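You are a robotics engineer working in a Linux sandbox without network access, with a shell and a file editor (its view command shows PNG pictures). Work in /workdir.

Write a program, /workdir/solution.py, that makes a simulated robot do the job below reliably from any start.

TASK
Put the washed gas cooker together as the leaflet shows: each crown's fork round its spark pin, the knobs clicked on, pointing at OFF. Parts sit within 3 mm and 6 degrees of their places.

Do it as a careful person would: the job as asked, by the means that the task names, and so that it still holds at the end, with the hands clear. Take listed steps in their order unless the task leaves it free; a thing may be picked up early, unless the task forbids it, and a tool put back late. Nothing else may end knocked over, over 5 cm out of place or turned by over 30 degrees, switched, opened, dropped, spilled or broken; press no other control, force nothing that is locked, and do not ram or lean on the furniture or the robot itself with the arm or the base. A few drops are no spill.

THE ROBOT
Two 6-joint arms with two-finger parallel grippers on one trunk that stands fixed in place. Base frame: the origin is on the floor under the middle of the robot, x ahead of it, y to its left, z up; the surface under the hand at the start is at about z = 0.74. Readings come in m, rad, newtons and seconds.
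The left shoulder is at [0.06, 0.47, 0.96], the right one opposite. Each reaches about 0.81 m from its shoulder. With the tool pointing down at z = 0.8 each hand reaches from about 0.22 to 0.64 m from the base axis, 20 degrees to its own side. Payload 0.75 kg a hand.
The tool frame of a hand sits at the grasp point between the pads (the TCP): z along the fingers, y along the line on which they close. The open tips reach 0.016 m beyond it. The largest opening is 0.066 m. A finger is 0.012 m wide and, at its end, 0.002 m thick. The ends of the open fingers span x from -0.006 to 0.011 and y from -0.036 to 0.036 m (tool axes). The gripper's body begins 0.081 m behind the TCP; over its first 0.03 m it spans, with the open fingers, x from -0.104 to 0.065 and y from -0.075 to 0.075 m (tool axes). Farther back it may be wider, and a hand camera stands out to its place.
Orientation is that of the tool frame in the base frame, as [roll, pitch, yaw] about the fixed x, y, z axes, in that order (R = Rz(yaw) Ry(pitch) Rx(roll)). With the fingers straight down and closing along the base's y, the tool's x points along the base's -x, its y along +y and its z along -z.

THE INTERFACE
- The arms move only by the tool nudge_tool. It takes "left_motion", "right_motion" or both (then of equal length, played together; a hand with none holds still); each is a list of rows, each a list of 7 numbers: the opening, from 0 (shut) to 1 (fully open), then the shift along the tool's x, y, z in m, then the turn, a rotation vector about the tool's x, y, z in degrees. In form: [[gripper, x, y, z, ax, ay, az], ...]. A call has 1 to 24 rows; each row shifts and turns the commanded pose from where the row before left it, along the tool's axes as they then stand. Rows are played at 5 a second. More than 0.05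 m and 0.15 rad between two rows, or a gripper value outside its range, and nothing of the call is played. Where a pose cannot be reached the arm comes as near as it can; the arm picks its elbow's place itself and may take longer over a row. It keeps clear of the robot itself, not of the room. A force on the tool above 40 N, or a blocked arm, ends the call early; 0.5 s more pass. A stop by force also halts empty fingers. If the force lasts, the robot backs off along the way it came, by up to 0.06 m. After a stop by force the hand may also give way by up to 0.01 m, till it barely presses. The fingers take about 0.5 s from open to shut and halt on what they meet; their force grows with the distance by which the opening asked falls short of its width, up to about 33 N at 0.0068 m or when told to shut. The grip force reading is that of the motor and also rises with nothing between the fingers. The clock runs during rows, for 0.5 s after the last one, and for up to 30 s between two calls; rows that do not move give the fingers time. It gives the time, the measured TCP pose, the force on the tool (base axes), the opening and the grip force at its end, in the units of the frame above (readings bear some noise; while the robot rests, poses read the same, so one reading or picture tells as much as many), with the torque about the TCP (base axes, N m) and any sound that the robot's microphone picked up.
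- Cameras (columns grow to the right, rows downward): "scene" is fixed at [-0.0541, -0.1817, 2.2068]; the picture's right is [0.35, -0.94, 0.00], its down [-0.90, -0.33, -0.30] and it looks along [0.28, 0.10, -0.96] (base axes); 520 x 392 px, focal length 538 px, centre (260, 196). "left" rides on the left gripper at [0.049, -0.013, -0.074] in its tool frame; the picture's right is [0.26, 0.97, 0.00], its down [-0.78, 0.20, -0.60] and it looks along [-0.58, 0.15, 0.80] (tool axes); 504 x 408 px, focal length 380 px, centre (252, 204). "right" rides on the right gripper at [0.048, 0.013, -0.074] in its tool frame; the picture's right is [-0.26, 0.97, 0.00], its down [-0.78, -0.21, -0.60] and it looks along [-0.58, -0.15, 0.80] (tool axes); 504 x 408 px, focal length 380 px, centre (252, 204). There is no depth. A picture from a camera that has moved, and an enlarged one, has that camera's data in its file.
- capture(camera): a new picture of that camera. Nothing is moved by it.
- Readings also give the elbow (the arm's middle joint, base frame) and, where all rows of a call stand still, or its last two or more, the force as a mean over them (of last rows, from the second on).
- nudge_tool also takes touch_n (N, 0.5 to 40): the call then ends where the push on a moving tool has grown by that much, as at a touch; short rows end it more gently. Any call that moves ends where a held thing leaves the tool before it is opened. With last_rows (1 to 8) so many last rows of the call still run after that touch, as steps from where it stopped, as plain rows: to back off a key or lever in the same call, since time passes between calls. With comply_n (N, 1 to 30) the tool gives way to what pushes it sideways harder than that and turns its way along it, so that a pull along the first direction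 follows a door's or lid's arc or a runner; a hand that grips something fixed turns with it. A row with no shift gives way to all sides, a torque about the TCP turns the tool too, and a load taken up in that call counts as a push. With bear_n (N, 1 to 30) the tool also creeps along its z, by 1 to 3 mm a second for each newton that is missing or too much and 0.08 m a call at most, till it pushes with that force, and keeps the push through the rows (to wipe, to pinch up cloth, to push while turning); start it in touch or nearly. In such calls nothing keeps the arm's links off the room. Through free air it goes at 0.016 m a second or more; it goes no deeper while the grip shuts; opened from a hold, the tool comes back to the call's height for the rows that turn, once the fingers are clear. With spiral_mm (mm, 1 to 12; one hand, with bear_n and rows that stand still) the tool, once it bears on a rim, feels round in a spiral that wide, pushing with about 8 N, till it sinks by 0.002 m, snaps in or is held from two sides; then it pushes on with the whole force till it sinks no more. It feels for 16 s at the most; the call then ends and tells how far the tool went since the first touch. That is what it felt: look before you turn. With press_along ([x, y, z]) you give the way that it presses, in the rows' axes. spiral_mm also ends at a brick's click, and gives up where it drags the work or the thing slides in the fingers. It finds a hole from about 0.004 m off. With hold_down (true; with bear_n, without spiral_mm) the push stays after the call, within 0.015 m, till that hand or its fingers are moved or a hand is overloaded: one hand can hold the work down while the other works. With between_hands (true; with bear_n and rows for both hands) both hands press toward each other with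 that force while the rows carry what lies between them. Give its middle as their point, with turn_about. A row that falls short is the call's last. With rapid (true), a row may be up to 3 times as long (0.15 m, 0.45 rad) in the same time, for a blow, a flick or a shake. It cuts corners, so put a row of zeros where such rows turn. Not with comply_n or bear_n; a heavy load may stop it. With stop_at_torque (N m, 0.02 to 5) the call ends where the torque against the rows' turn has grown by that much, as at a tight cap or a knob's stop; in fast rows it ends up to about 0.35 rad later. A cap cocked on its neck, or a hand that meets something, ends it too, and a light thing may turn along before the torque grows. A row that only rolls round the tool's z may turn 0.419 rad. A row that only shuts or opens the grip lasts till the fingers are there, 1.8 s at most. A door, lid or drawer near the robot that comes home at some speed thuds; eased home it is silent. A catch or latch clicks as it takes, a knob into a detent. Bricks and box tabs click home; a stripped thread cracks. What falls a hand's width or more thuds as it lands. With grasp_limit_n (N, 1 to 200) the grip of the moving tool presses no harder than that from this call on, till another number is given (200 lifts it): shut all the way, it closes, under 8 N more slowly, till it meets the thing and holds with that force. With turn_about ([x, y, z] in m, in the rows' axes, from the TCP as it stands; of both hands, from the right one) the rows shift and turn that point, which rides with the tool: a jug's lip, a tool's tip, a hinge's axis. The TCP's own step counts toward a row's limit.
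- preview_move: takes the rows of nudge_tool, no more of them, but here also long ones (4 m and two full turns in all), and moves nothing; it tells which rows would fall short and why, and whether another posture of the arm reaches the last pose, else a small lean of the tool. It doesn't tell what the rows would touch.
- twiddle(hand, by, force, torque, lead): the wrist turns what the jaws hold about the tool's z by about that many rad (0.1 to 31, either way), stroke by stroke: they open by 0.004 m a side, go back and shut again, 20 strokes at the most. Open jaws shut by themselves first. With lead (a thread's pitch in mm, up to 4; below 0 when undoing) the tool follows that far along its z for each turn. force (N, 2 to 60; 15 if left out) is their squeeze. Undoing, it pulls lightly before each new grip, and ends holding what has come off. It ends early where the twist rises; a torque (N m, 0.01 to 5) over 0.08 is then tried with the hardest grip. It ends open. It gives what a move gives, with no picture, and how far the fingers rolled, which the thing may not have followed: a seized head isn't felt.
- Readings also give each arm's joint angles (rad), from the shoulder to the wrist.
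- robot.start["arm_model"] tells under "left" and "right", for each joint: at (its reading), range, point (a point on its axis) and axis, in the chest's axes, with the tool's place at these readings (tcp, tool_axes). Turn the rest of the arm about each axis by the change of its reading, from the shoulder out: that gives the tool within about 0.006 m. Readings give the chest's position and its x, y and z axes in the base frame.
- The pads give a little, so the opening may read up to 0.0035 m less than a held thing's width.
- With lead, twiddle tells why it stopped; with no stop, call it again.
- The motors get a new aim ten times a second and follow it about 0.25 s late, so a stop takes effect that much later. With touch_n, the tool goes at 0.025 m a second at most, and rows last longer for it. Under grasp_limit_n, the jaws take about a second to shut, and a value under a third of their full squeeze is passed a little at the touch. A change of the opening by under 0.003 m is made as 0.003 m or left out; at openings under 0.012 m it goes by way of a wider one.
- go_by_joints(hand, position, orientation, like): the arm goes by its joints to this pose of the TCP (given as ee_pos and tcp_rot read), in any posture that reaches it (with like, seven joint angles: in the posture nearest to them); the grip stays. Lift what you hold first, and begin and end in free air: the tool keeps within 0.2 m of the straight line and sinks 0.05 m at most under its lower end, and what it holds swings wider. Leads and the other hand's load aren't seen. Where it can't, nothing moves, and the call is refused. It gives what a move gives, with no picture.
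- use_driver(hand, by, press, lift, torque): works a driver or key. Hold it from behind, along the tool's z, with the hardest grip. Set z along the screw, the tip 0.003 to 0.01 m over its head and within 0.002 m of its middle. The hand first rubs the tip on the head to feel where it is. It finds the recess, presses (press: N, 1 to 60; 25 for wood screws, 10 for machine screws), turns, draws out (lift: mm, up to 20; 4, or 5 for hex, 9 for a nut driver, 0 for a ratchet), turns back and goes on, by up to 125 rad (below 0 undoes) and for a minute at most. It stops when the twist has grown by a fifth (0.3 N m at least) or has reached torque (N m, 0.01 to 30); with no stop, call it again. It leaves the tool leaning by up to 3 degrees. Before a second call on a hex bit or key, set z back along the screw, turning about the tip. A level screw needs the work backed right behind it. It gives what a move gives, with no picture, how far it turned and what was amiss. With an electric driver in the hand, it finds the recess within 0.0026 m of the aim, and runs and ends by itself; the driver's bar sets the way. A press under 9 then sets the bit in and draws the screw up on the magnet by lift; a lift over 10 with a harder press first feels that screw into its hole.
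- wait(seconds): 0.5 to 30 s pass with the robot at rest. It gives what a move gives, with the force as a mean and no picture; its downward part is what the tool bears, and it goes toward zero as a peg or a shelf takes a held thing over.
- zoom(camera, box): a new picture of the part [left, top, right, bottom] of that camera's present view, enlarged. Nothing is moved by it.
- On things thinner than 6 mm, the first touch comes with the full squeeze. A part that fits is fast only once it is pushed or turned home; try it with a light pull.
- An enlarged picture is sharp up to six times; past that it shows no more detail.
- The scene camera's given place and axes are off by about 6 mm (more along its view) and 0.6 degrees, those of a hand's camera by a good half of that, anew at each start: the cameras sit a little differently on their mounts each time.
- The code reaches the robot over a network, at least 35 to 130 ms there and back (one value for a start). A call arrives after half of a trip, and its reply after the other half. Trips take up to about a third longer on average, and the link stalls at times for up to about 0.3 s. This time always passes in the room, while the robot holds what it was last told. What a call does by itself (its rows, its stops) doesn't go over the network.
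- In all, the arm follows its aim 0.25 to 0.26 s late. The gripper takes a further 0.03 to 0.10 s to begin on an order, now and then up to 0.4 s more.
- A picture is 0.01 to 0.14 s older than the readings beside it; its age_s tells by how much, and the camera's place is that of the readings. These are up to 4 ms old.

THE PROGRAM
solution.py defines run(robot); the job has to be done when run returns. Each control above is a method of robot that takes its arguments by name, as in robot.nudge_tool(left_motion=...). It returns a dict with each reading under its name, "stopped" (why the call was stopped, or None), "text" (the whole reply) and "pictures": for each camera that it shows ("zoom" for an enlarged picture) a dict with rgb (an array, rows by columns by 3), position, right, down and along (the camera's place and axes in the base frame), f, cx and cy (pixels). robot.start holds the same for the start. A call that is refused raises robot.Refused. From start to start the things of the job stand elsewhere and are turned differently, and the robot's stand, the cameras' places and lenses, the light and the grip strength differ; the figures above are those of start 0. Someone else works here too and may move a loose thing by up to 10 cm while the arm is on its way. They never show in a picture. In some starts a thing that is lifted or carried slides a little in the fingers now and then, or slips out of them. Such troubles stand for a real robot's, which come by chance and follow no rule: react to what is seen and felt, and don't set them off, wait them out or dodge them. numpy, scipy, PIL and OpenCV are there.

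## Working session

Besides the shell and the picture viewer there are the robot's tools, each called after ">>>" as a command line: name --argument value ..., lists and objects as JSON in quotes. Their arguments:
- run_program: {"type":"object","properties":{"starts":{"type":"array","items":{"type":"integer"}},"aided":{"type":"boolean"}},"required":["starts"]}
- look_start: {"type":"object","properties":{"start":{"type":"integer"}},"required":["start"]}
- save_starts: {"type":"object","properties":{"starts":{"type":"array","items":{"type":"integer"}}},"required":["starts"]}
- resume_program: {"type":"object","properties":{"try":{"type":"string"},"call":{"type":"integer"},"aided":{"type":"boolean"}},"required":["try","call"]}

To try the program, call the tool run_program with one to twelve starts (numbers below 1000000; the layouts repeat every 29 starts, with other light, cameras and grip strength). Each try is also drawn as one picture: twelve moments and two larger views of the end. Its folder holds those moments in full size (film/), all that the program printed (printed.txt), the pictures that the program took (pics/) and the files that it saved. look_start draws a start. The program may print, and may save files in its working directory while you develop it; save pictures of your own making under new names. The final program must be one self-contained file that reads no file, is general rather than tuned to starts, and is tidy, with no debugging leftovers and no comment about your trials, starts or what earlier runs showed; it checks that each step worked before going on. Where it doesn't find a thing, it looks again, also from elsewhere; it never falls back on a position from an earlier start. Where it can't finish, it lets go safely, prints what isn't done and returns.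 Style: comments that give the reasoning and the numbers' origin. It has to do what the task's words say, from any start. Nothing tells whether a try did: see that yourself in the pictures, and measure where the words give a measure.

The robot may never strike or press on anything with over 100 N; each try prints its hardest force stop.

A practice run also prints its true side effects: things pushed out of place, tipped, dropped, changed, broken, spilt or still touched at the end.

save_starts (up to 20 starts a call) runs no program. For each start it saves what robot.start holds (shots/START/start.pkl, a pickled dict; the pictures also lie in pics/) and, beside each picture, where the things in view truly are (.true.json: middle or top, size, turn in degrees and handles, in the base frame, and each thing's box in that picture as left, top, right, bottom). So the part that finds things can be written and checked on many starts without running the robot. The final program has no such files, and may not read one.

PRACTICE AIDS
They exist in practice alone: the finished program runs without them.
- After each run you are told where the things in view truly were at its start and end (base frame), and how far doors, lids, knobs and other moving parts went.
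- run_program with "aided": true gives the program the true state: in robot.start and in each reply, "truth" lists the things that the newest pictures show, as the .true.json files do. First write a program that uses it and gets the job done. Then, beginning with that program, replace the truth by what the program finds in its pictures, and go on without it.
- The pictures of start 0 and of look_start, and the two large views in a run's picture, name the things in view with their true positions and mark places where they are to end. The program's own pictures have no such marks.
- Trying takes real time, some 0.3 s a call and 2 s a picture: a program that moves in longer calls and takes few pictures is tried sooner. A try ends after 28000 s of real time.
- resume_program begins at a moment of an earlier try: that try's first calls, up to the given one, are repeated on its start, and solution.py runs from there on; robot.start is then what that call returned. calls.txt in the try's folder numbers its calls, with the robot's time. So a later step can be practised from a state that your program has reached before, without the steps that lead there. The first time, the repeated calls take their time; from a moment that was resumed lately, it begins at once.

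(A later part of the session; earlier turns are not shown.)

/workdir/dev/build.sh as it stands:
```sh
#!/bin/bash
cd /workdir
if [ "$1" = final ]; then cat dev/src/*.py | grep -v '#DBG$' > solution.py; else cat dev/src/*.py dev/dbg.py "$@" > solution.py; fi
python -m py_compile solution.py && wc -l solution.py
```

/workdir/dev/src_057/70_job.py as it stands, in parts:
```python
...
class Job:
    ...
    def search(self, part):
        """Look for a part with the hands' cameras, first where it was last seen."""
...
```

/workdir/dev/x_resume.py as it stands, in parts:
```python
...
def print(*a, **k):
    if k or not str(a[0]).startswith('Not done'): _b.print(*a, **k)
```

>>> run_program --starts '[203,204,205,206,207,208,209,210,211,212,213,214]' --aided true

```text
start 203: the program ran to its end; ended at 1191 s after 830 calls; force stops 0; side effects: none; picture: runs/058_start203/film.png
truly, at the start (base frame, m): table-top gas cooker middle [0.358, 0.0, 0.781], turned -90.0 degrees; large flame crown middle [0.544, -0.109, 0.75], turned -22.0 degrees; large flame cap middle [0.485, -0.363, 0.746], turned 89.0 degrees; round pot support middle [0.346, 0.387, 0.763], turned 28.0 degrees; small flame crown middle [0.551, 0.121, 0.75], turned -80.0 degrees; small flame cap middle [0.601, -0.247, 0.746], turned -162.0 degrees; round pot support middle [0.531, 0.388, 0.763], turned -135.0 degrees; medium flame crown middle [0.611, -0.009, 0.75], turned 31.0 degrees; medium flame cap middle [0.651, 0.092, 0.746], turned -85.0 degrees; round pot support middle [0.319, -0.402, 0.763], turned 3.0 degrees; gas knob middle [0.612, -0.383, 0.753], turned -3.0 degrees; gas knob middle [0.415, -0.565, 0.753], turned 19.0 degrees; gas knob middle [0.556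, -0.315, 0.753], turned 50.0 degrees
truly, at the end (base frame, m): table-top gas cooker middle [0.358, 0.0, 0.781], turned -90.0 degrees; large flame crown middle [0.374, 0.165, 0.815], turned -92.0 degrees; large flame cap middle [0.369, 0.166, 0.826], turned 164.0 degrees; round pot support middle [0.369, 0.001, 0.821], turned 0.0 degrees; small flame crown middle [0.375, 0.001, 0.815], turned -88.0 degrees; small flame cap middle [0.369, 0.001, 0.826], turned -126.0 degrees; round pot support middle [0.37, 0.164, 0.821], turned 180.0 degrees; medium flame crown middle [0.376, -0.166, 0.815], turned -90.0 degrees; medium flame cap middle [0.37, -0.166, 0.826], turned -75.0 degrees; round pot support middle [0.371, -0.164, 0.821], turned 2.0 degrees; gas knob middle [0.266, -0.001, 0.813], turned -92.0 degrees; gas knob middle [0.267, -0.166, 0.813], turned -92.0 degrees; gas knob middle [0.265, 0.164, 0.813], turned -90.0 degrees

start 204: the program ran to its end; ended at 1243 s after 830 calls; force stops 0; side effects: none; picture: runs/058_start204/film.png
truly, at the start (base frame, m): table-top gas cooker middle [0.37, -0.018, 0.781], turned -93.0 degrees; large flame crown middle [0.574, -0.151, 0.75], turned -59.0 degrees; large flame cap middle [0.714, -0.284, 0.746], turned -112.0 degrees; round pot support middle [0.35, 0.492, 0.763], turned 119.0 degrees; small flame crown middle [0.651, 0.249, 0.75], turned -37.0 degrees; small flame cap middle [0.634, -0.061, 0.746], turned -121.0 degrees; round pot support middle [0.559, 0.396, 0.763], turned -24.0 degrees; medium flame crown middle [0.549, 0.027, 0.75], turned -99.0 degrees; medium flame cap middle [0.65, 0.137, 0.746], turned 116.0 degrees; round pot support middle [0.4, -0.366,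 0.763], turned 1.0 degrees; gas knob middle [0.551, -0.321, 0.753], turned 130.0 degrees; gas knob middle [0.59, -0.417, 0.753], turned -112.0 degrees; gas knob middle [0.583, -0.237, 0.753], turned -23.0 degrees
truly, at the end (base frame, m): table-top gas cooker middle [0.37, -0.018, 0.781], turned -93.0 degrees; large flame crown middle [0.395, 0.147, 0.815], turned -91.0 degrees; large flame cap middle [0.39, 0.146, 0.826], turned -68.0 degrees; round pot support middle [0.389, 0.148, 0.821], turned -2.0 degrees; small flame crown middle [0.387, -0.019, 0.815], turned -93.0 degrees; small flame cap middle [0.381, -0.019, 0.826], turned -176.0 degrees; round pot support middle [0.383, -0.019, 0.821], turned -92.0 degrees; medium flame crown middle [0.381, -0.184, 0.815], turned -93.0 degrees; medium flame cap middle [0.376, -0.184, 0.826], turned 64.0 degrees; round pot support middle [0.376, -0.183, 0.821], turned -3.0 degrees; gas knob middle [0.278, -0.014, 0.813], turned -91.0 degrees; gas knob middle [0.271, -0.178, 0.813], turned -92.0 degrees; gas knob middle [0.286, 0.151, 0.813], turned -91.0 degrees
large cap: the left arm stopped: stopped in row 4 (left hand): the held thing left the tool; the commanded pose is now the measured one
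pot support: it is not where it was

start 205: the program ran to its end; ended at 1319 s after 918 calls; force stops 0; side effects: none; picture: runs/058_start205/film.png
truly, at the start (base frame, m): table-top gas cooker middle [0.356, 0.016, 0.781], turned -90.0 degrees; large flame crown middle [0.624, -0.119, 0.75], turned -124.0 degrees; large flame cap middle [0.578, -0.228, 0.746], turned -82.0 degrees; round pot support middle [0.342, 0.37, 0.763], turned -24.0 degrees; small flame crown middle [0.629, 0.24, 0.75], turned -15.0 degrees; small flame cap middle [0.529, -0.067, 0.746], turned 49.0 degrees; round pot support middle [0.616, 0.381, 0.763], turned -50.0 degrees; medium flame crown middle [0.556, 0.153, 0.75], turned -57.0 degrees; medium flame cap middle [0.532, 0.042, 0.746], turned -67.0 degrees; round pot support middle [0.328, -0.436, 0.763], turned -130.0 degrees; gas knob middle [0.385, -0.289, 0.753], turned 61.0 degrees; gas knob middle [0.525, -0.473, 0.753], turned -61.0 degrees; gas knob middle [0.589, -0.314, 0.753], turned 78.0 degrees
truly, at the end (base frame, m): table-top gas cooker middle [0.356, 0.016, 0.781], turned -90.0 degrees; large flame crown middle [0.372, 0.182, 0.815], turned -89.0 degrees; large flame cap middle [0.366, 0.182, 0.826], turned -24.0 degrees; round pot support middle [0.367, 0.017, 0.821], turned 0.0 degrees; small flame crown middle [0.375, 0.017, 0.815], turned -87.0 degrees; small flame cap middle [0.37, 0.017, 0.826], turned 69.0 degrees; round pot support middle [0.366, 0.182, 0.821], turned -89.0 degrees; medium flame crown middle [0.375, -0.149, 0.815], turned -90.0 degrees; medium flame cap middle [0.37, -0.15, 0.826], turned -133.0 degrees; round pot support middle [0.369, -0.149,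 0.821], turned -91.0 degrees; gas knob middle [0.263, 0.181, 0.813], turned -90.0 degrees; gas knob middle [0.266, -0.149, 0.813], turned -91.0 degrees; gas knob middle [0.264, 0.016, 0.813], turned -89.0 degrees
small crown: it is not where it was
medium crown: it does not go into its seat

start 206: the program ran to its end; ended at 1183 s after 810 calls; force stops 0; side effects: none; picture: runs/058_start206/film.png
truly, at the start (base frame, m): table-top gas cooker middle [0.392, 0.108, 0.781], turned -90.0 degrees; large flame crown middle [0.591, 0.054, 0.75], turned -73.0 degrees; large flame cap middle [0.613, -0.086, 0.746], turned -177.0 degrees; round pot support middle [0.365, 0.467, 0.763], turned 176.0 degrees; small flame crown middle [0.582, 0.348, 0.75], turned 63.0 degrees; small flame cap middle [0.638, 0.17, 0.746], turned -71.0 degrees; round pot support middle [0.56, 0.509, 0.763], turned 132.0 degrees; medium flame crown middle [0.645, 0.249, 0.75], turned 115.0 degrees; medium flame cap middle [0.562, 0.163, 0.746], turned -105.0 degrees; round pot support middle [0.346, -0.352, 0.763], turned -12.0 degrees; gas knob middle [0.462, -0.224, 0.753], turned 86.0 degrees; gas knob middle [0.385, -0.212, 0.753], turned -45.0 degrees; gas knob middle [0.59, -0.211, 0.753], turned -145.0 degrees
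truly, at the end (base frame, m): table-top gas cooker middle [0.392, 0.108, 0.781], turned -90.0 degrees; large flame crown middle [0.408, 0.273, 0.815], turned -90.0 degrees; large flame cap middle [0.402, 0.273, 0.826], turned -112.0 degrees; round pot support middle [0.405, 0.108, 0.821], turned 91.0 degrees; small flame crown middle [0.409, 0.109, 0.815], turned -89.0 degrees; small flame cap middle [0.402, 0.109, 0.826], turned -91.0 degrees; round pot support middle [0.402, 0.275, 0.821], turned 90.0 degrees; medium flame crown middle [0.411, -0.057, 0.815], turned -92.0 degrees; medium flame cap middle [0.405, -0.057, 0.826], turned -69.0 degrees; round pot support middle [0.405, -0.058, 0.821], turned 0.0 degrees; gas knob middle [0.301, -0.057, 0.813], turned -91.0 degrees; gas knob middle [0.299, 0.273, 0.813], turned -90.0 degrees; gas knob middle [0.3, 0.108, 0.813], turned -90.0 degrees
medium crown: the left arm stopped: stopped in row 4 (left hand): the held thing left the tool; the commanded pose is now the measured one

start 207: the program ran to its end; ended at 1148 s after 778 calls; force stops 0; side effects: none; picture: runs/058_start207/film.png
truly, at the start (base frame, m): table-top gas cooker middle [0.375, -0.019, 0.781], turned -91.0 degrees; large flame crown middle [0.57, -0.242, 0.75], turned 0.0 degrees; large flame cap middle [0.508, -0.492, 0.746], turned -28.0 degrees; round pot support middle [0.37, 0.404, 0.763], turned 75.0 degrees; small flame crown middle [0.637, 0.09, 0.75], turned 24.0 degrees; small flame cap middle [0.543, 0.067, 0.746], turned -178.0 degrees; round pot support middle [0.551, 0.347, 0.763], turned -109.0 degrees; medium flame crown middle [0.619, -0.019, 0.75], turned 173.0 degrees; medium flame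 cap middle [0.639, -0.152, 0.746], turned 77.0 degrees; round pot support middle [0.3, -0.387, 0.763], turned -126.0 degrees; gas knob middle [0.473, -0.339, 0.753], turned -69.0 degrees; gas knob middle [0.463, -0.413, 0.753], turned -99.0 degrees; gas knob middle [0.738, -0.292, 0.753], turned 133.0 degrees
truly, at the end (base frame, m): table-top gas cooker middle [0.375, -0.019, 0.781], turned -91.0 degrees; large flame crown middle [0.395, 0.146, 0.815], turned -92.0 degrees; large flame cap middle [0.389, 0.147, 0.826], turned 36.0 degrees; round pot support middle [0.389, 0.145, 0.821], turned 89.0 degrees; small flame crown middle [0.392, -0.019, 0.815], turned -90.0 degrees; small flame cap middle [0.387, -0.018, 0.826], turned 136.0 degrees; round pot support middle [0.387, -0.02, 0.821], turned 179.0 degrees; medium flame crown middle [0.392, -0.184, 0.815], turned -93.0 degrees; medium flame cap middle [0.387, -0.184, 0.826], turned 111.0 degrees; round pot support middle [0.384, -0.185, 0.821], turned -91.0 degrees; gas knob middle [0.283, -0.018, 0.813], turned -90.0 degrees; gas knob middle [0.281, -0.183, 0.813], turned -90.0 degrees; gas knob middle [0.285, 0.147, 0.813], turned -92.0 degrees

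start 208: the program ran to its end; ended at 1200 s after 801 calls; force stops 0; side effects: none; picture: runs/058_start208/film.png
truly, at the start (base frame, m): table-top gas cooker middle [0.383, 0.11, 0.781], turned -90.0 degrees; large flame crown middle [0.635, 0.076, 0.75], turned 105.0 degrees; large flame cap middle [0.646, -0.135, 0.746], turned 11.0 degrees; round pot support middle [0.3, 0.45, 0.763], turned -75.0 degrees; small flame crown middle [0.618, 0.178, 0.75], turned 26.0 degrees; small flame cap middle [0.547, 0.052, 0.746], turned 63.0 degrees; round pot support middle [0.53, 0.443, 0.763], turned -174.0 degrees; medium flame crown middle [0.64, 0.273, 0.75], turned -150.0 degrees; medium flame cap middle [0.652, 0.373, 0.746], turned -42.0 degrees; round pot support middle [0.372, -0.349, 0.763], turned 132.0 degrees; gas knob middle [0.497, -0.207, 0.753], turned 110.0 degrees; gas knob middle [0.557, -0.335, 0.753], turned -126.0 degrees; gas knob middle [0.583, -0.22, 0.753], turned -7.0 degrees
truly, at the end (base frame, m): table-top gas cooker middle [0.383, 0.11, 0.781], turned -90.0 degrees; large flame crown middle [0.401, 0.276, 0.815], turned -89.0 degrees; large flame cap middle [0.396, 0.275, 0.826], turned 78.0 degrees; round pot support middle [0.394, 0.275, 0.821], turned 180.0 degrees; small flame crown middle [0.4, 0.109, 0.815], turned -91.0 degrees; small flame cap middle [0.395, 0.109, 0.826], turned 31.0 degrees; round pot support middle [0.396, 0.109, 0.821], turned 180.0 degrees; medium flame crown middle [0.4, -0.056, 0.815], turned -89.0 degrees; medium flame cap middle [0.395, -0.056, 0.826], turned -87.0 degrees; round pot support middle [0.396, -0.055, 0.821], turned 90.0 degrees; gas knob middle [0.291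, 0.275, 0.813], turned -89.0 degrees; gas knob middle [0.291, -0.055, 0.813], turned -89.0 degrees; gas knob middle [0.291, 0.11, 0.813], turned -91.0 degrees
pot support: the right arm stopped: stopped in row 4 (right hand): the held thing left the tool; the commanded pose is now the measured one

start 209: the program ran to its end; ended at 1181 s after 772 calls; force stops 0; side effects: none; picture: runs/058_start209/film.png
truly, at the start (base frame, m): table-top gas cooker middle [0.326, 0.02, 0.781], turned -89.0 degrees; large flame crown middle [0.538, -0.152, 0.75], turned -142.0 degrees; large flame cap middle [0.651, -0.22, 0.746], turned -45.0 degrees; round pot support middle [0.252, 0.413, 0.763], turned -6.0 degrees; small flame crown middle [0.507, 0.172, 0.75], turned 11.0 degrees; small flame cap middle [0.495, -0.028, 0.746], turned -87.0 degrees; round pot support middle [0.511, 0.382, 0.763], turned -86.0 degrees; medium flame crown middle [0.558, 0.079, 0.75], turned -100.0 degrees; medium flame cap middle [0.575, -0.01, 0.746], turned 102.0 degrees; round pot support middle [0.24, -0.31, 0.763], turned 92.0 degrees; gas knob middle [0.347, -0.31, 0.753], turned -81.0 degrees; gas knob middle [0.451, -0.346, 0.753], turned -108.0 degrees; gas knob middle [0.534, -0.246, 0.753], turned -32.0 degrees
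truly, at the end (base frame, m): table-top gas cooker middle [0.326, 0.02, 0.781], turned -89.0 degrees; large flame crown middle [0.342, 0.184, 0.815], turned -90.0 degrees; large flame cap middle [0.337, 0.184, 0.826], turned -21.0 degrees; round pot support middle [0.337, 0.184, 0.821], turned 90.0 degrees; small flame crown middle [0.343, 0.02, 0.815], turned -91.0 degrees; small flame cap middle [0.337, 0.019, 0.826], turned -41.0 degrees; round pot support middle [0.337, 0.019, 0.821], turned -89.0 degrees; medium flame crown middle [0.345, -0.145, 0.815], turned -88.0 degrees; medium flame cap middle [0.338, -0.146, 0.826], turned -117.0 degrees; round pot support middle [0.339, -0.146, 0.821], turned 0.0 degrees; gas knob middle [0.234, 0.019, 0.813], turned -87.0 degrees; gas knob middle [0.236, -0.146, 0.813], turned -88.0 degrees; gas knob middle [0.232, 0.184, 0.813], turned -90.0 degrees
large cap: the fingers did not close on it

start 210: the program ran to its end; ended at 1164 s after 786 calls; force stops 0; side effects: none; picture: runs/058_start210/film.png
truly, at the start (base frame, m): table-top gas cooker middle [0.366, -0.015, 0.781], turned 94.0 degrees; large flame crown middle [0.617, -0.251, 0.75], turned -175.0 degrees; large flame cap middle [0.481, -0.559, 0.746], turned -10.0 degrees; round pot support middle [0.351, 0.335, 0.763], turned 13.0 degrees; small flame crown middle [0.568, 0.205, 0.75], turned -60.0 degrees; small flame cap middle [0.563, -0.106, 0.746], turned -62.0 degrees; round pot support middle [0.582, 0.38, 0.763], turned -39.0 degrees; medium flame crown middle [0.563, 0.091, 0.75], turned -153.0 degrees; medium flame cap middle [0.555, 0.008, 0.746], turned -99.0 degrees; round pot support middle [0.282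, -0.475, 0.763], turned 138.0 degrees; gas knob middle [0.434, -0.347, 0.753], turned -11.0 degrees; gas knob middle [0.463, -0.42, 0.753], turned 100.0 degrees; gas knob middle [0.623, -0.398, 0.753], turned -61.0 degrees
truly, at the end (base frame, m): table-top gas cooker middle [0.366, -0.015, 0.781], turned 94.0 degrees; large flame crown middle [0.36, -0.181, 0.815], turned 93.0 degrees; large flame cap middle [0.366, -0.181, 0.826], turned 44.0 degrees; round pot support middle [0.355, -0.017, 0.821], turned 4.0 degrees; small flame crown middle [0.349, -0.017, 0.815], turned 94.0 degrees; small flame cap middle [0.354, -0.017, 0.826], turned -27.0 degrees; round pot support middle [0.344, 0.148, 0.821], turned -86.0 degrees; medium flame crown middle [0.337, 0.149, 0.815], turned 95.0 degrees; medium flame cap middle [0.342, 0.15, 0.826], turned 145.0 degrees; round pot support middle [0.365, -0.181, 0.821], turned -86.0 degrees; gas knob middle [0.447, 0.156, 0.813], turned 93.0 degrees; gas knob middle [0.469, -0.173, 0.813], turned 93.0 degrees; gas knob middle [0.458, -0.009, 0.813], turned 92.0 degrees

start 211: the program ran to its end; ended at 1117 s after 771 calls; force stops 0; side effects: none; picture: runs/058_start211/film.png
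truly, at the start (base frame, m): table-top gas cooker middle [0.376, 0.021, 0.781], turned -89.0 degrees; large flame crown middle [0.644, -0.036, 0.75], turned -46.0 degrees; large flame cap middle [0.549, -0.061, 0.746], turned -6.0 degrees; round pot support middle [0.36, 0.443, 0.763], turned -87.0 degrees; small flame crown middle [0.571, 0.279, 0.75], turned 101.0 degrees; small flame cap middle [0.602, 0.099, 0.746], turned -113.0 degrees; round pot support middle [0.652, 0.403, 0.763], turned 170.0 degrees; medium flame crown middle [0.584, 0.184, 0.75], turned -82.0 degrees; medium flame cap middle [0.58, -0.147, 0.746], turned -119.0 degrees; round pot support middle [0.369, -0.349, 0.763], turned -130.0 degrees; gas knob middle [0.599, -0.299, 0.753], turned 35.0 degrees; gas knob middle [0.604, -0.23, 0.753], turned 42.0 degrees
truly, at the end (base frame, m): table-top gas cooker middle [0.376, 0.021, 0.781], turned -89.0 degrees; large flame crown middle [0.39, 0.186, 0.815], turned -89.0 degrees; large flame cap middle [0.384, 0.186, 0.826], turned 58.0 degrees; round pot support middle [0.384, 0.186, 0.821], turned -180.0 degrees; small flame crown middle [0.393, 0.022, 0.815], turned -90.0 degrees; small flame cap middle [0.387, 0.022, 0.826], turned -115.0 degrees; round pot support middle [0.388, 0.02, 0.821], turned 91.0 degrees; medium flame crown middle [0.396, -0.144, 0.815], turned -86.0 degrees; medium flame cap middle [0.39, -0.145, 0.826], turned -103.0 degrees; round pot support middle [0.39, -0.144, 0.821], turned -90.0 degrees; gas knob middle [0.284, 0.019, 0.813], turned -88.0 degrees; gas knob middle [0.287, -0.146, 0.813], turned -88.0 degrees; gas knob middle [0.281, 0.184, 0.813], turned -89.0 degrees
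small cap: the fingers did not close on it

start 212: the program ran to its end; ended at 1204 s after 806 calls; force stops 0; side effects: none; picture: runs/058_start212/film.png
truly, at the start (base frame, m): table-top gas cooker middle [0.313, 0.144, 0.781], turned -90.0 degrees; large flame crown middle [0.528, -0.044, 0.75], turned -36.0 degrees; large flame cap middle [0.454, -0.164, 0.746], turned -109.0 degrees; round pot support middle [0.293, 0.496, 0.763], turned 100.0 degrees; small flame crown middle [0.602, 0.292, 0.75], turned -166.0 degrees; small flame cap middle [0.538, 0.399, 0.746], turned 152.0 degrees; round pot support middle [0.468, 0.549, 0.763], turned 171.0 degrees; medium flame crown middle [0.507, 0.229, 0.75], turned -76.0 degrees; medium flame cap middle [0.494, 0.313, 0.746], turned -93.0 degrees; round pot support middle [0.284, -0.227, 0.763], turned 161.0 degrees; gas knob middle [0.425, -0.252, 0.753], turned 152.0 degrees; gas knob middle [0.539, -0.307, 0.753], turned 53.0 degrees; gas knob middle [0.661, -0.138, 0.753], turned -48.0 degrees; leaflet middle [0.753, 0.156, 0.873], turned -90.0 degrees
truly, at the end (base frame, m): table-top gas cooker middle [0.313, 0.144, 0.781], turned -90.0 degrees; large flame crown middle [0.332, 0.309, 0.815], turned -90.0 degrees; large flame cap middle [0.327, 0.308, 0.826], turned -70.0 degrees; round pot support middle [0.326, 0.143, 0.821], turned 90.0 degrees; small flame crown middle [0.33, 0.144, 0.815], turned -92.0 degrees; small flame cap middle [0.324, 0.144, 0.826], turned 105.0 degrees; round pot support middle [0.325, 0.31, 0.821], turned 90.0 degrees; medium flame crown middle [0.33, -0.021, 0.815], turned -92.0 degrees; medium flame cap middle [0.325, -0.021, 0.826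], turned -133.0 degrees; round pot support middle [0.326, -0.021, 0.821], turned 180.0 degrees; gas knob middle [0.222, 0.309, 0.813], turned -90.0 degrees; gas knob middle [0.221, -0.021, 0.813], turned -89.0 degrees; gas knob middle [0.221, 0.144, 0.813], turned -91.0 degrees
small crown: it is not where it was

start 213: the program ran to its end; ended at 1121 s after 776 calls; force stops 0; side effects: none; picture: runs/058_start213/film.png
truly, at the start (base frame, m): table-top gas cooker middle [0.381, -0.032, 0.781], turned -88.0 degrees; large flame crown middle [0.591, -0.16, 0.75], turned -63.0 degrees; large flame cap middle [0.638, -0.055, 0.746], turned -178.0 degrees; round pot support middle [0.442, 0.32, 0.763], turned -97.0 degrees; small flame crown middle [0.588, 0.182, 0.75], turned 111.0 degrees; small flame cap middle [0.627, -0.256, 0.746], turned -159.0 degrees; round pot support middle [0.636, 0.296, 0.763], turned -101.0 degrees; medium flame crown middle [0.597, 0.062, 0.75], turned 139.0 degrees; medium flame cap middle [0.562, -0.035, 0.746], turned -81.0 degrees; round pot support middle [0.308, -0.42, 0.763], turned 45.0 degrees; gas knob middle [0.453, -0.361, 0.753], turned 28.0 degrees; gas knob middle [0.447, -0.438, 0.753], turned 7.0 degrees; gas knob middle [0.558, -0.342, 0.753], turned 131.0 degrees
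truly, at the end (base frame, m): table-top gas cooker middle [0.381, -0.032, 0.781], turned -88.0 degrees; large flame crown middle [0.393, 0.134, 0.815], turned -86.0 degrees; large flame cap middle [0.387, 0.133, 0.826], turned -151.0 degrees; round pot support middle [0.388, 0.132, 0.821], turned -89.0 degrees; small flame crown middle [0.4, -0.032, 0.815], turned -89.0 degrees; small flame cap middle [0.395, -0.032, 0.826], turned -133.0 degrees; round pot support middle [0.394, -0.031, 0.821], turned -88.0 degrees; medium flame crown middle [0.405, -0.197, 0.815], turned -89.0 degrees; medium flame cap middle [0.4, -0.198, 0.826], turned -134.0 degrees; round pot support middle [0.4, -0.196, 0.821], turned 91.0 degrees; gas knob middle [0.289, -0.035, 0.813], turned -89.0 degrees; gas knob middle [0.295, -0.2, 0.813], turned -86.0 degrees; gas knob middle [0.284, 0.13, 0.813], turned -89.0 degrees
pot support: it is not where it was

start 214: the program ran to its end; ended at 1136 s after 736 calls; force stops 0; side effects: none; picture: runs/058_start214/film.png
truly, at the start (base frame, m): table-top gas cooker middle [0.378, -0.104, 0.781], turned -84.0 degrees; large flame crown middle [0.629, -0.249, 0.75], turned -97.0 degrees; large flame cap middle [0.623, -0.36, 0.746], turned -104.0 degrees; round pot support middle [0.32, 0.269, 0.763], turned -112.0 degrees; small flame crown middle [0.597, 0.099, 0.75], turned 115.0 degrees; small flame cap middle [0.567, -0.11, 0.746], turned 83.0 degrees; round pot support middle [0.583, 0.313, 0.763], turned -153.0 degrees; medium flame crown middle [0.623, 0.013, 0.75], turned 58.0 degrees; medium flame cap middle [0.64, -0.084, 0.746], turned 4.0 degrees; round pot support middle [0.349, -0.463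, 0.763], turned 92.0 degrees; gas knob middle [0.484, -0.416, 0.753], turned -19.0 degrees; gas knob middle [0.549, -0.574, 0.753], turned -177.0 degrees; gas knob middle [0.543, -0.405, 0.753], turned -40.0 degrees
truly, at the end (base frame, m): table-top gas cooker middle [0.378, -0.104, 0.781], turned -84.0 degrees; large flame crown middle [0.377, 0.061, 0.815], turned -83.0 degrees; large flame cap middle [0.371, 0.06, 0.826], turned -52.0 degrees; round pot support middle [0.391, -0.104, 0.821], turned 7.0 degrees; small flame crown middle [0.396, -0.103, 0.815], turned -85.0 degrees; small flame cap middle [0.391, -0.103, 0.826], turned 95.0 degrees; round pot support middle [0.372, 0.061, 0.821], turned -174.0 degrees; medium flame crown middle [0.414, -0.267, 0.815], turned -81.0 degrees; medium flame cap middle [0.408, -0.268, 0.826], turned 146.0 degrees; round pot support middle [0.41, -0.266, 0.821], turned 96.0 degrees; gas knob middle [0.287, -0.115, 0.813], turned -83.0 degrees; gas knob middle [0.306, -0.279, 0.813], turned -82.0 degrees; gas knob middle [0.268, 0.049, 0.813], turned -83.0 degrees
pot support: it is not where it was
```

```bash
cd /workdir/dev; python offs.py 058 2>&1 | tail -16 | cut -c1-200; for d in ../runs/058_start*; do echo "$(basename $d): $(grep 'MOVED? same' $d/log.txt | awk '{printf "%s ", $3}') | $(grep 'MOVED? fake' $d/log.txt | python -c "
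import sys,re
out=[]
for l in sys.stdin:
    m=re.search(r'\[(.*)\]',l)
    if not m: out.append('None'); continue
    v=[float(x) for x in m.group(1).split()]; out.append('%.1f/%.1f'%((v[0]**2+v[1]**2)**.5,v[5]))
print(' '.join(out))")"; done
```

```text
crown 36 mean [ 0.07  0.06  0.86 -0.07] sd [0.65 0.66 0.37 1.42] max r [1.2 1.4 1.6 1.6 1.6] max yaw [2.3 2.3 2.4 2.5 3. ]
    [('058_start205small ', np.float64(-0.6), np.float64(1.5)), ('058_start213small ', np.float64(0.5), np.float64(1.5)), ('058_start207medium', np.float64(-0.4), np.float64(1.5)), ('058_start214mediu
cap 36 mean [ 0.23 -0.    1.32  2.46] sd [ 0.86  1.09  0.51 93.69] max r [2.  2.1 2.2 2.2 2.3] max yaw [158.3 158.5 164.8 168.  178.4]
    [('058_start209medium', np.float64(1.1), np.float64(-2.0)), ('058_start206small ', np.float64(-0.9), np.float64(-2.0)), ('058_start205small ', np.float64(-0.9), np.float64(2.0)), ('058_start213med
support 36 mean [ 0.07  0.09  1.26 -0.15] sd [0.92 0.91 0.33 0.6 ] max r [1.6 1.6 1.8 1.8 2.2] max yaw [0.9 1.  1.  1.5 1.7]
    [('058_start206round ', np.float64(-1.9), np.float64(-1.0)), ('058_start204round ', np.float64(-1.7), np.float64(-0.6)), ('058_start214round ', np.float64(1.5), np.float64(0.9)), ('058_start213rou
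knob 36 mean [0.01 0.41 0.55 0.02] sd [0.4  0.22 0.26 1.2 ] max r [0.8 0.9 1.  1.2 1.2] max yaw [1.8 2.1 2.3 2.3 2.3]
    [('058_start205gas kn', np.float64(-0.8), np.float64(0.8)), ('058_start205gas kn', np.float64(-0.8), np.float64(0.8)), ('058_start204gas kn', np.float64(-0.7), np.float64(0.7)), ('058_start205gas 
058_start203: False False False False False  | 0.2/0.0 0.1/0.0 0.1/0.0 0.0/0.0 0.3/0.0 0.0/0.0 0.0/0.0 0.2/0.0 0.1/0.0 0.2/0.0
058_start204: False False False False False  | 0.1/-0.0 0.2/-0.0 0.2/-0.0 0.0/-0.0 0.5/-0.1 0.6/-0.1 0.6/-0.1 0.5/-0.1 0.6/-0.1 0.4/-0.1
058_start205: False False False False False  | 0.1/-0.0 0.1/-0.0 0.1/-0.0 0.1/-0.0 0.6/0.0 0.5/0.0 0.6/0.1 0.8/0.1 0.7/0.1 0.7/0.1
058_start206: False False False False False  | 0.1/-0.0 0.1/-0.0 0.1/-0.0 0.1/-0.0 0.4/-0.0 0.4/-0.0 0.2/-0.0 0.4/-0.0 0.3/-0.0 0.3/-0.0
058_start207: False False False False False  | 0.1/0.0 0.1/0.0 0.1/0.0 0.1/-0.0 0.2/0.1 0.1/0.1 1.4/-0.1 1.5/-0.1 1.4/-0.1 1.4/-0.1
058_start208: False False False False False  | 0.2/-0.0 0.2/0.0 0.3/-0.0 0.2/-0.0 0.2/-0.1 0.4/-0.0 0.2/-0.1 0.3/-0.1 0.2/-0.1 0.4/-0.2
058_start209: False False False False False  | 0.1/0.0 0.1/-0.0 0.2/0.0 0.1/-0.0 0.4/0.1 0.5/0.1 0.4/0.1 0.4/0.1 0.3/0.1 0.4/0.1
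058_start210: False False False False False  | 0.1/0.0 0.1/0.0 0.2/0.0 0.1/0.0 0.3/0.0 0.3/0.0 0.2/0.0 0.2/0.0 0.1/0.0 0.2/0.0
058_start211: False False False False False  | 0.5/0.0 0.4/0.0 0.5/0.0 0.4/0.0 0.6/0.0 0.3/-0.0 0.8/0.0 0.8/0.0 1.1/0.0 1.0/0.0
058_start212: False False False False False  | 0.2/0.0 0.2/0.0 0.3/0.0 0.2/0.0 0.5/-0.0 0.4/-0.0 0.1/-0.2 0.1/-0.2 0.0/-0.2 0.3/-0.1
058_start213: False False False False False  | 0.0/0.0 0.1/0.0 0.1/-0.0 0.1/0.0 0.3/0.0 0.3/0.0 0.3/0.1 0.4/0.1 0.2/0.1 0.4/0.1
058_start214: False False False False False  | 0.1/0.0 0.1/0.0 0.2/0.0 0.1/0.0 0.5/0.1 0.3/0.1 0.5/0.1 0.4/0.1 0.4/0.1 0.3/0.1
```

```bash
cd /workdir/dev && for s in 209 211; do grep -B14 -m1 'did not close' ../runs/058_start$s/log.txt | cut -c1-150; echo; done; grep -B42 -m1 'does not go into' ../runs/058_start205/log.txt | grep -v '^    de' | cut -c1-150
```

```text
  [68/c324] cooker  share 0.80 hits 114 [-0.   0.2  0.   0.1 -0.1 -0. ]
  OFF SEAT [-0.9 -0.9  0.   0.7  0.2] 0.0
large cap right relay cost 3.6 lean 20 grip 0 t=512 
  [69/c327] find large cap share 0.89 hits 71 [-4.   4.8 -1.5  0.  -1.  -0. ]
  anew right False cost 3.6 lean 20 [2.  6.1 0.9 0.  0.  0. ]
    de [ 0.3 -0.2 21. ] f2 e
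    de [ 3.5  1.4 14.2] f3 
    de [ 4.9  1.9 14.2] f4 
    de [2.4 1.7 8.2] f3 
    de [2.  1.2 6.5] f3 
    de [1.5 1.  3.2] f4 
    de [-0.1  0.7  0.4] f6 
  at grasp [-0.6  0.7 -0.2  0.3  0.9  0.5] tip [-0.1  0.7  0.4] [-13.7  -6.7   5.6]
  width 0.0 59.0
TROUBLE large cap the fingers did not close on it

MOVED? fake 0.05 [-0.   0.4  0.   0.   0.   0. ]
small cap left final cost 1.8 lean 20 grip 0 t=416 
  [54/c259] find small cap share 0.90 hits 72 [ 3.5 -5.6 -2.6 -0.4 -0.8  0. ]
  anew left True cost 2.2 lean 25 [-3.6 -2.6  4.2  0.  -5.   0. ]
    de [ 1.3  1.9 19.8] f4 we
    de [ 4.4 -2.  15.2] f4 
    de [ 3.8 -2.7 12.5] f3 
    de [ 3.7 -2.7  9.4] f4 e
    de [ 3.8 -2.5  8. ] f3 e
    de [-0.  -1.3  3.4] f2 
    de [-1.2 -1.4  1.5] f2 w
    de [-1.  -0.3  0.5] f4 
  at grasp [ 0.1 -0.8 -0.7  0.1  0.8  0.1] tip [-1.  -0.3  0.5] [-1.9  0.9  3.9]
  width 0.0 43.0
TROUBLE small cap the fingers did not close on it

  mouth [-0.2  0.7 10.7 -0.6  0.7 -1.6]
    stir [-3.3  0.4  9.4 -1.1  1.2 -1.4] [-10.1  -9.6  10.8]
    stir [-2.6  1.3  9.3 -0.9  1.1 -1.4] [ 1.6  0.6 12.4]
    stir [-4.2  2.   9.2 -0.9  1.2 -1.2] [-1.5  0.4 11.2]
    stir [-4.2  2.   9.2 -0.9  1.5 -1.1] [-1.3  0.2 11.6]
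  [35/c175] held medium crown share 0.49 hits 162 [ 0.2  0.2  0.2  0.9 -0.9 -0.5]
    stir [-4.4  2.   9.2  0.   0.7 -1.6] [ 0.7  2.7 15.8]
    stir [-7.2 -0.4  9.  -0.6  1.2 -2.3] [-1.  -0.2 18.9]
    stir [-1.  -3.5  8.5 -0.6  0.6 -2.6] [-1.3 -2.5 11.7]
  [36/c179] held medium crown share 0.47 hits 156 [-0.3 -0.6  1.1 -0.6  0.  -0.2]
    stir [-0.7 -4.5  9.3 -1.4  0.7 -2.5] [ 0.8 -2.5 11.4]
    stir [ 0.3 -4.8  9.  -1.4  0.5 -2.6] [-1.5 -3.4 10.8]
  [37/c183] held medium crown share 0.45 hits 148 [-0.2 -0.6  0.7 -1.4 -0.3  0.3]
  [38/c183] cooker  share 0.70 hits 87 [ 0.5 -0.3 -0.5  0.1 -0.1 -0. ]
  [39/c189] held medium crown share 0.46 hits 153 [-0.1 -0.1  0.1 -0.3  0.   0.4]
  [40/c189] cooker  share 0.73 hits 79 [ 0.5 -0.  -0.2 -0.1 -0.   0. ]
  hover [ 1.9  1.3 19.2 -0.4 -0.1  0.5]
  mouth [ 1.2  1.2 10.9 -0.8  0.6  0.6]
    stir [ 1.7  1.5 10.  -1.   0.8  0.5] [-8.7 -6.2  8.7]
    stir [ 2.4  1.4  9.9 -1.   0.8  0.7] [-5.4 -3.2  8.5]
    stir [ 3.5  1.2  9.8 -1.   0.7  0.5] [0.7 0.  9.5]
    stir [ 3.5  0.7  9.7 -1.1  0.7  0.5] [ 4.8  4.9 14.7]
  [41/c196] held medium crown share 0.49 hits 160 [ 0.1  0.2  0.   0.9 -0.4 -0.5]
    stir [ 4.3  0.2  9.5 -0.2  0.2 -0.2] [-8.8 -9.5  8.7]
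    stir [ 4.2 -1.3  9.7 -0.5  0.6 -0.2] [-1.9 -4.  10.3]
    stir [-0.6  1.9  8.8 -0.3  1.2  0.4] [ 0.2  1.7 18.2]
  [42/c200] held medium crown share 0.50 hits 163 [ 0.  -0.1  0.5  0.8 -0.5  0.1]
    stir [-0.6  1.9  8.4  0.6  0.4  0.1] [-9.2 -7.  12.2]
    stir [-0.7  1.9  8.1  0.6  0.4 -0. ] [-5.2 -2.9 13.9]
TROUBLE medium crown it does not go into its seat
```

```bash
cd /workdir/dev && python - <<'EOF'
import cv2, numpy as np
a=[cv2.imread(f'../runs/{r}/o{n:03d}.jpg') for r,n in (('053_start102',47),('053_start102',49),('057_start20',32),('057_start20',33))]
cv2.imwrite('a.png', np.vstack([np.hstack(a[:2]),np.hstack(a[2:])]))
EOF
./build.sh final; python lint.py; awk 'length>120' ../solution.py | wc -l
```

```text
2217 solution.py
unused def run
arg unused right_way_round view
[]
[]
0
```

View /workdir/dev/a.png

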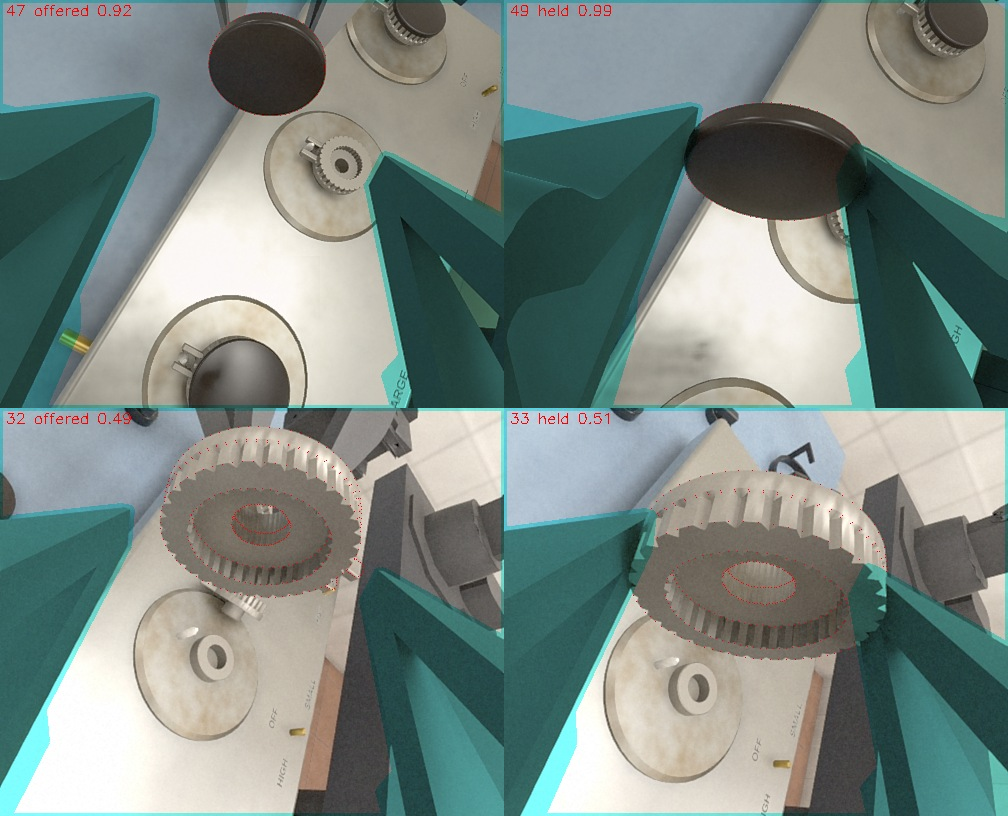

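```bash
cd /workdir && grep -n -E '\b(say|note|T6|_tb|pickle|open)\(|DBG|truth|imwrite|start [0-9]' solution.py; grep -n 'print(' solution.py; rm -rf dev/src_058; cp -r dev/src dev/src_058; md5sum solution.py
```

```text
2176:                print(f"{part.name}: {trouble}")
2192:                print(f"Not done: a {part.name} is not on its seat.")
2201:                print(trouble)
2216:        print(f"Stopped early: {error!r}")
d5f3434c3b24eb860c2124ba84ead7d4  solution.py
```

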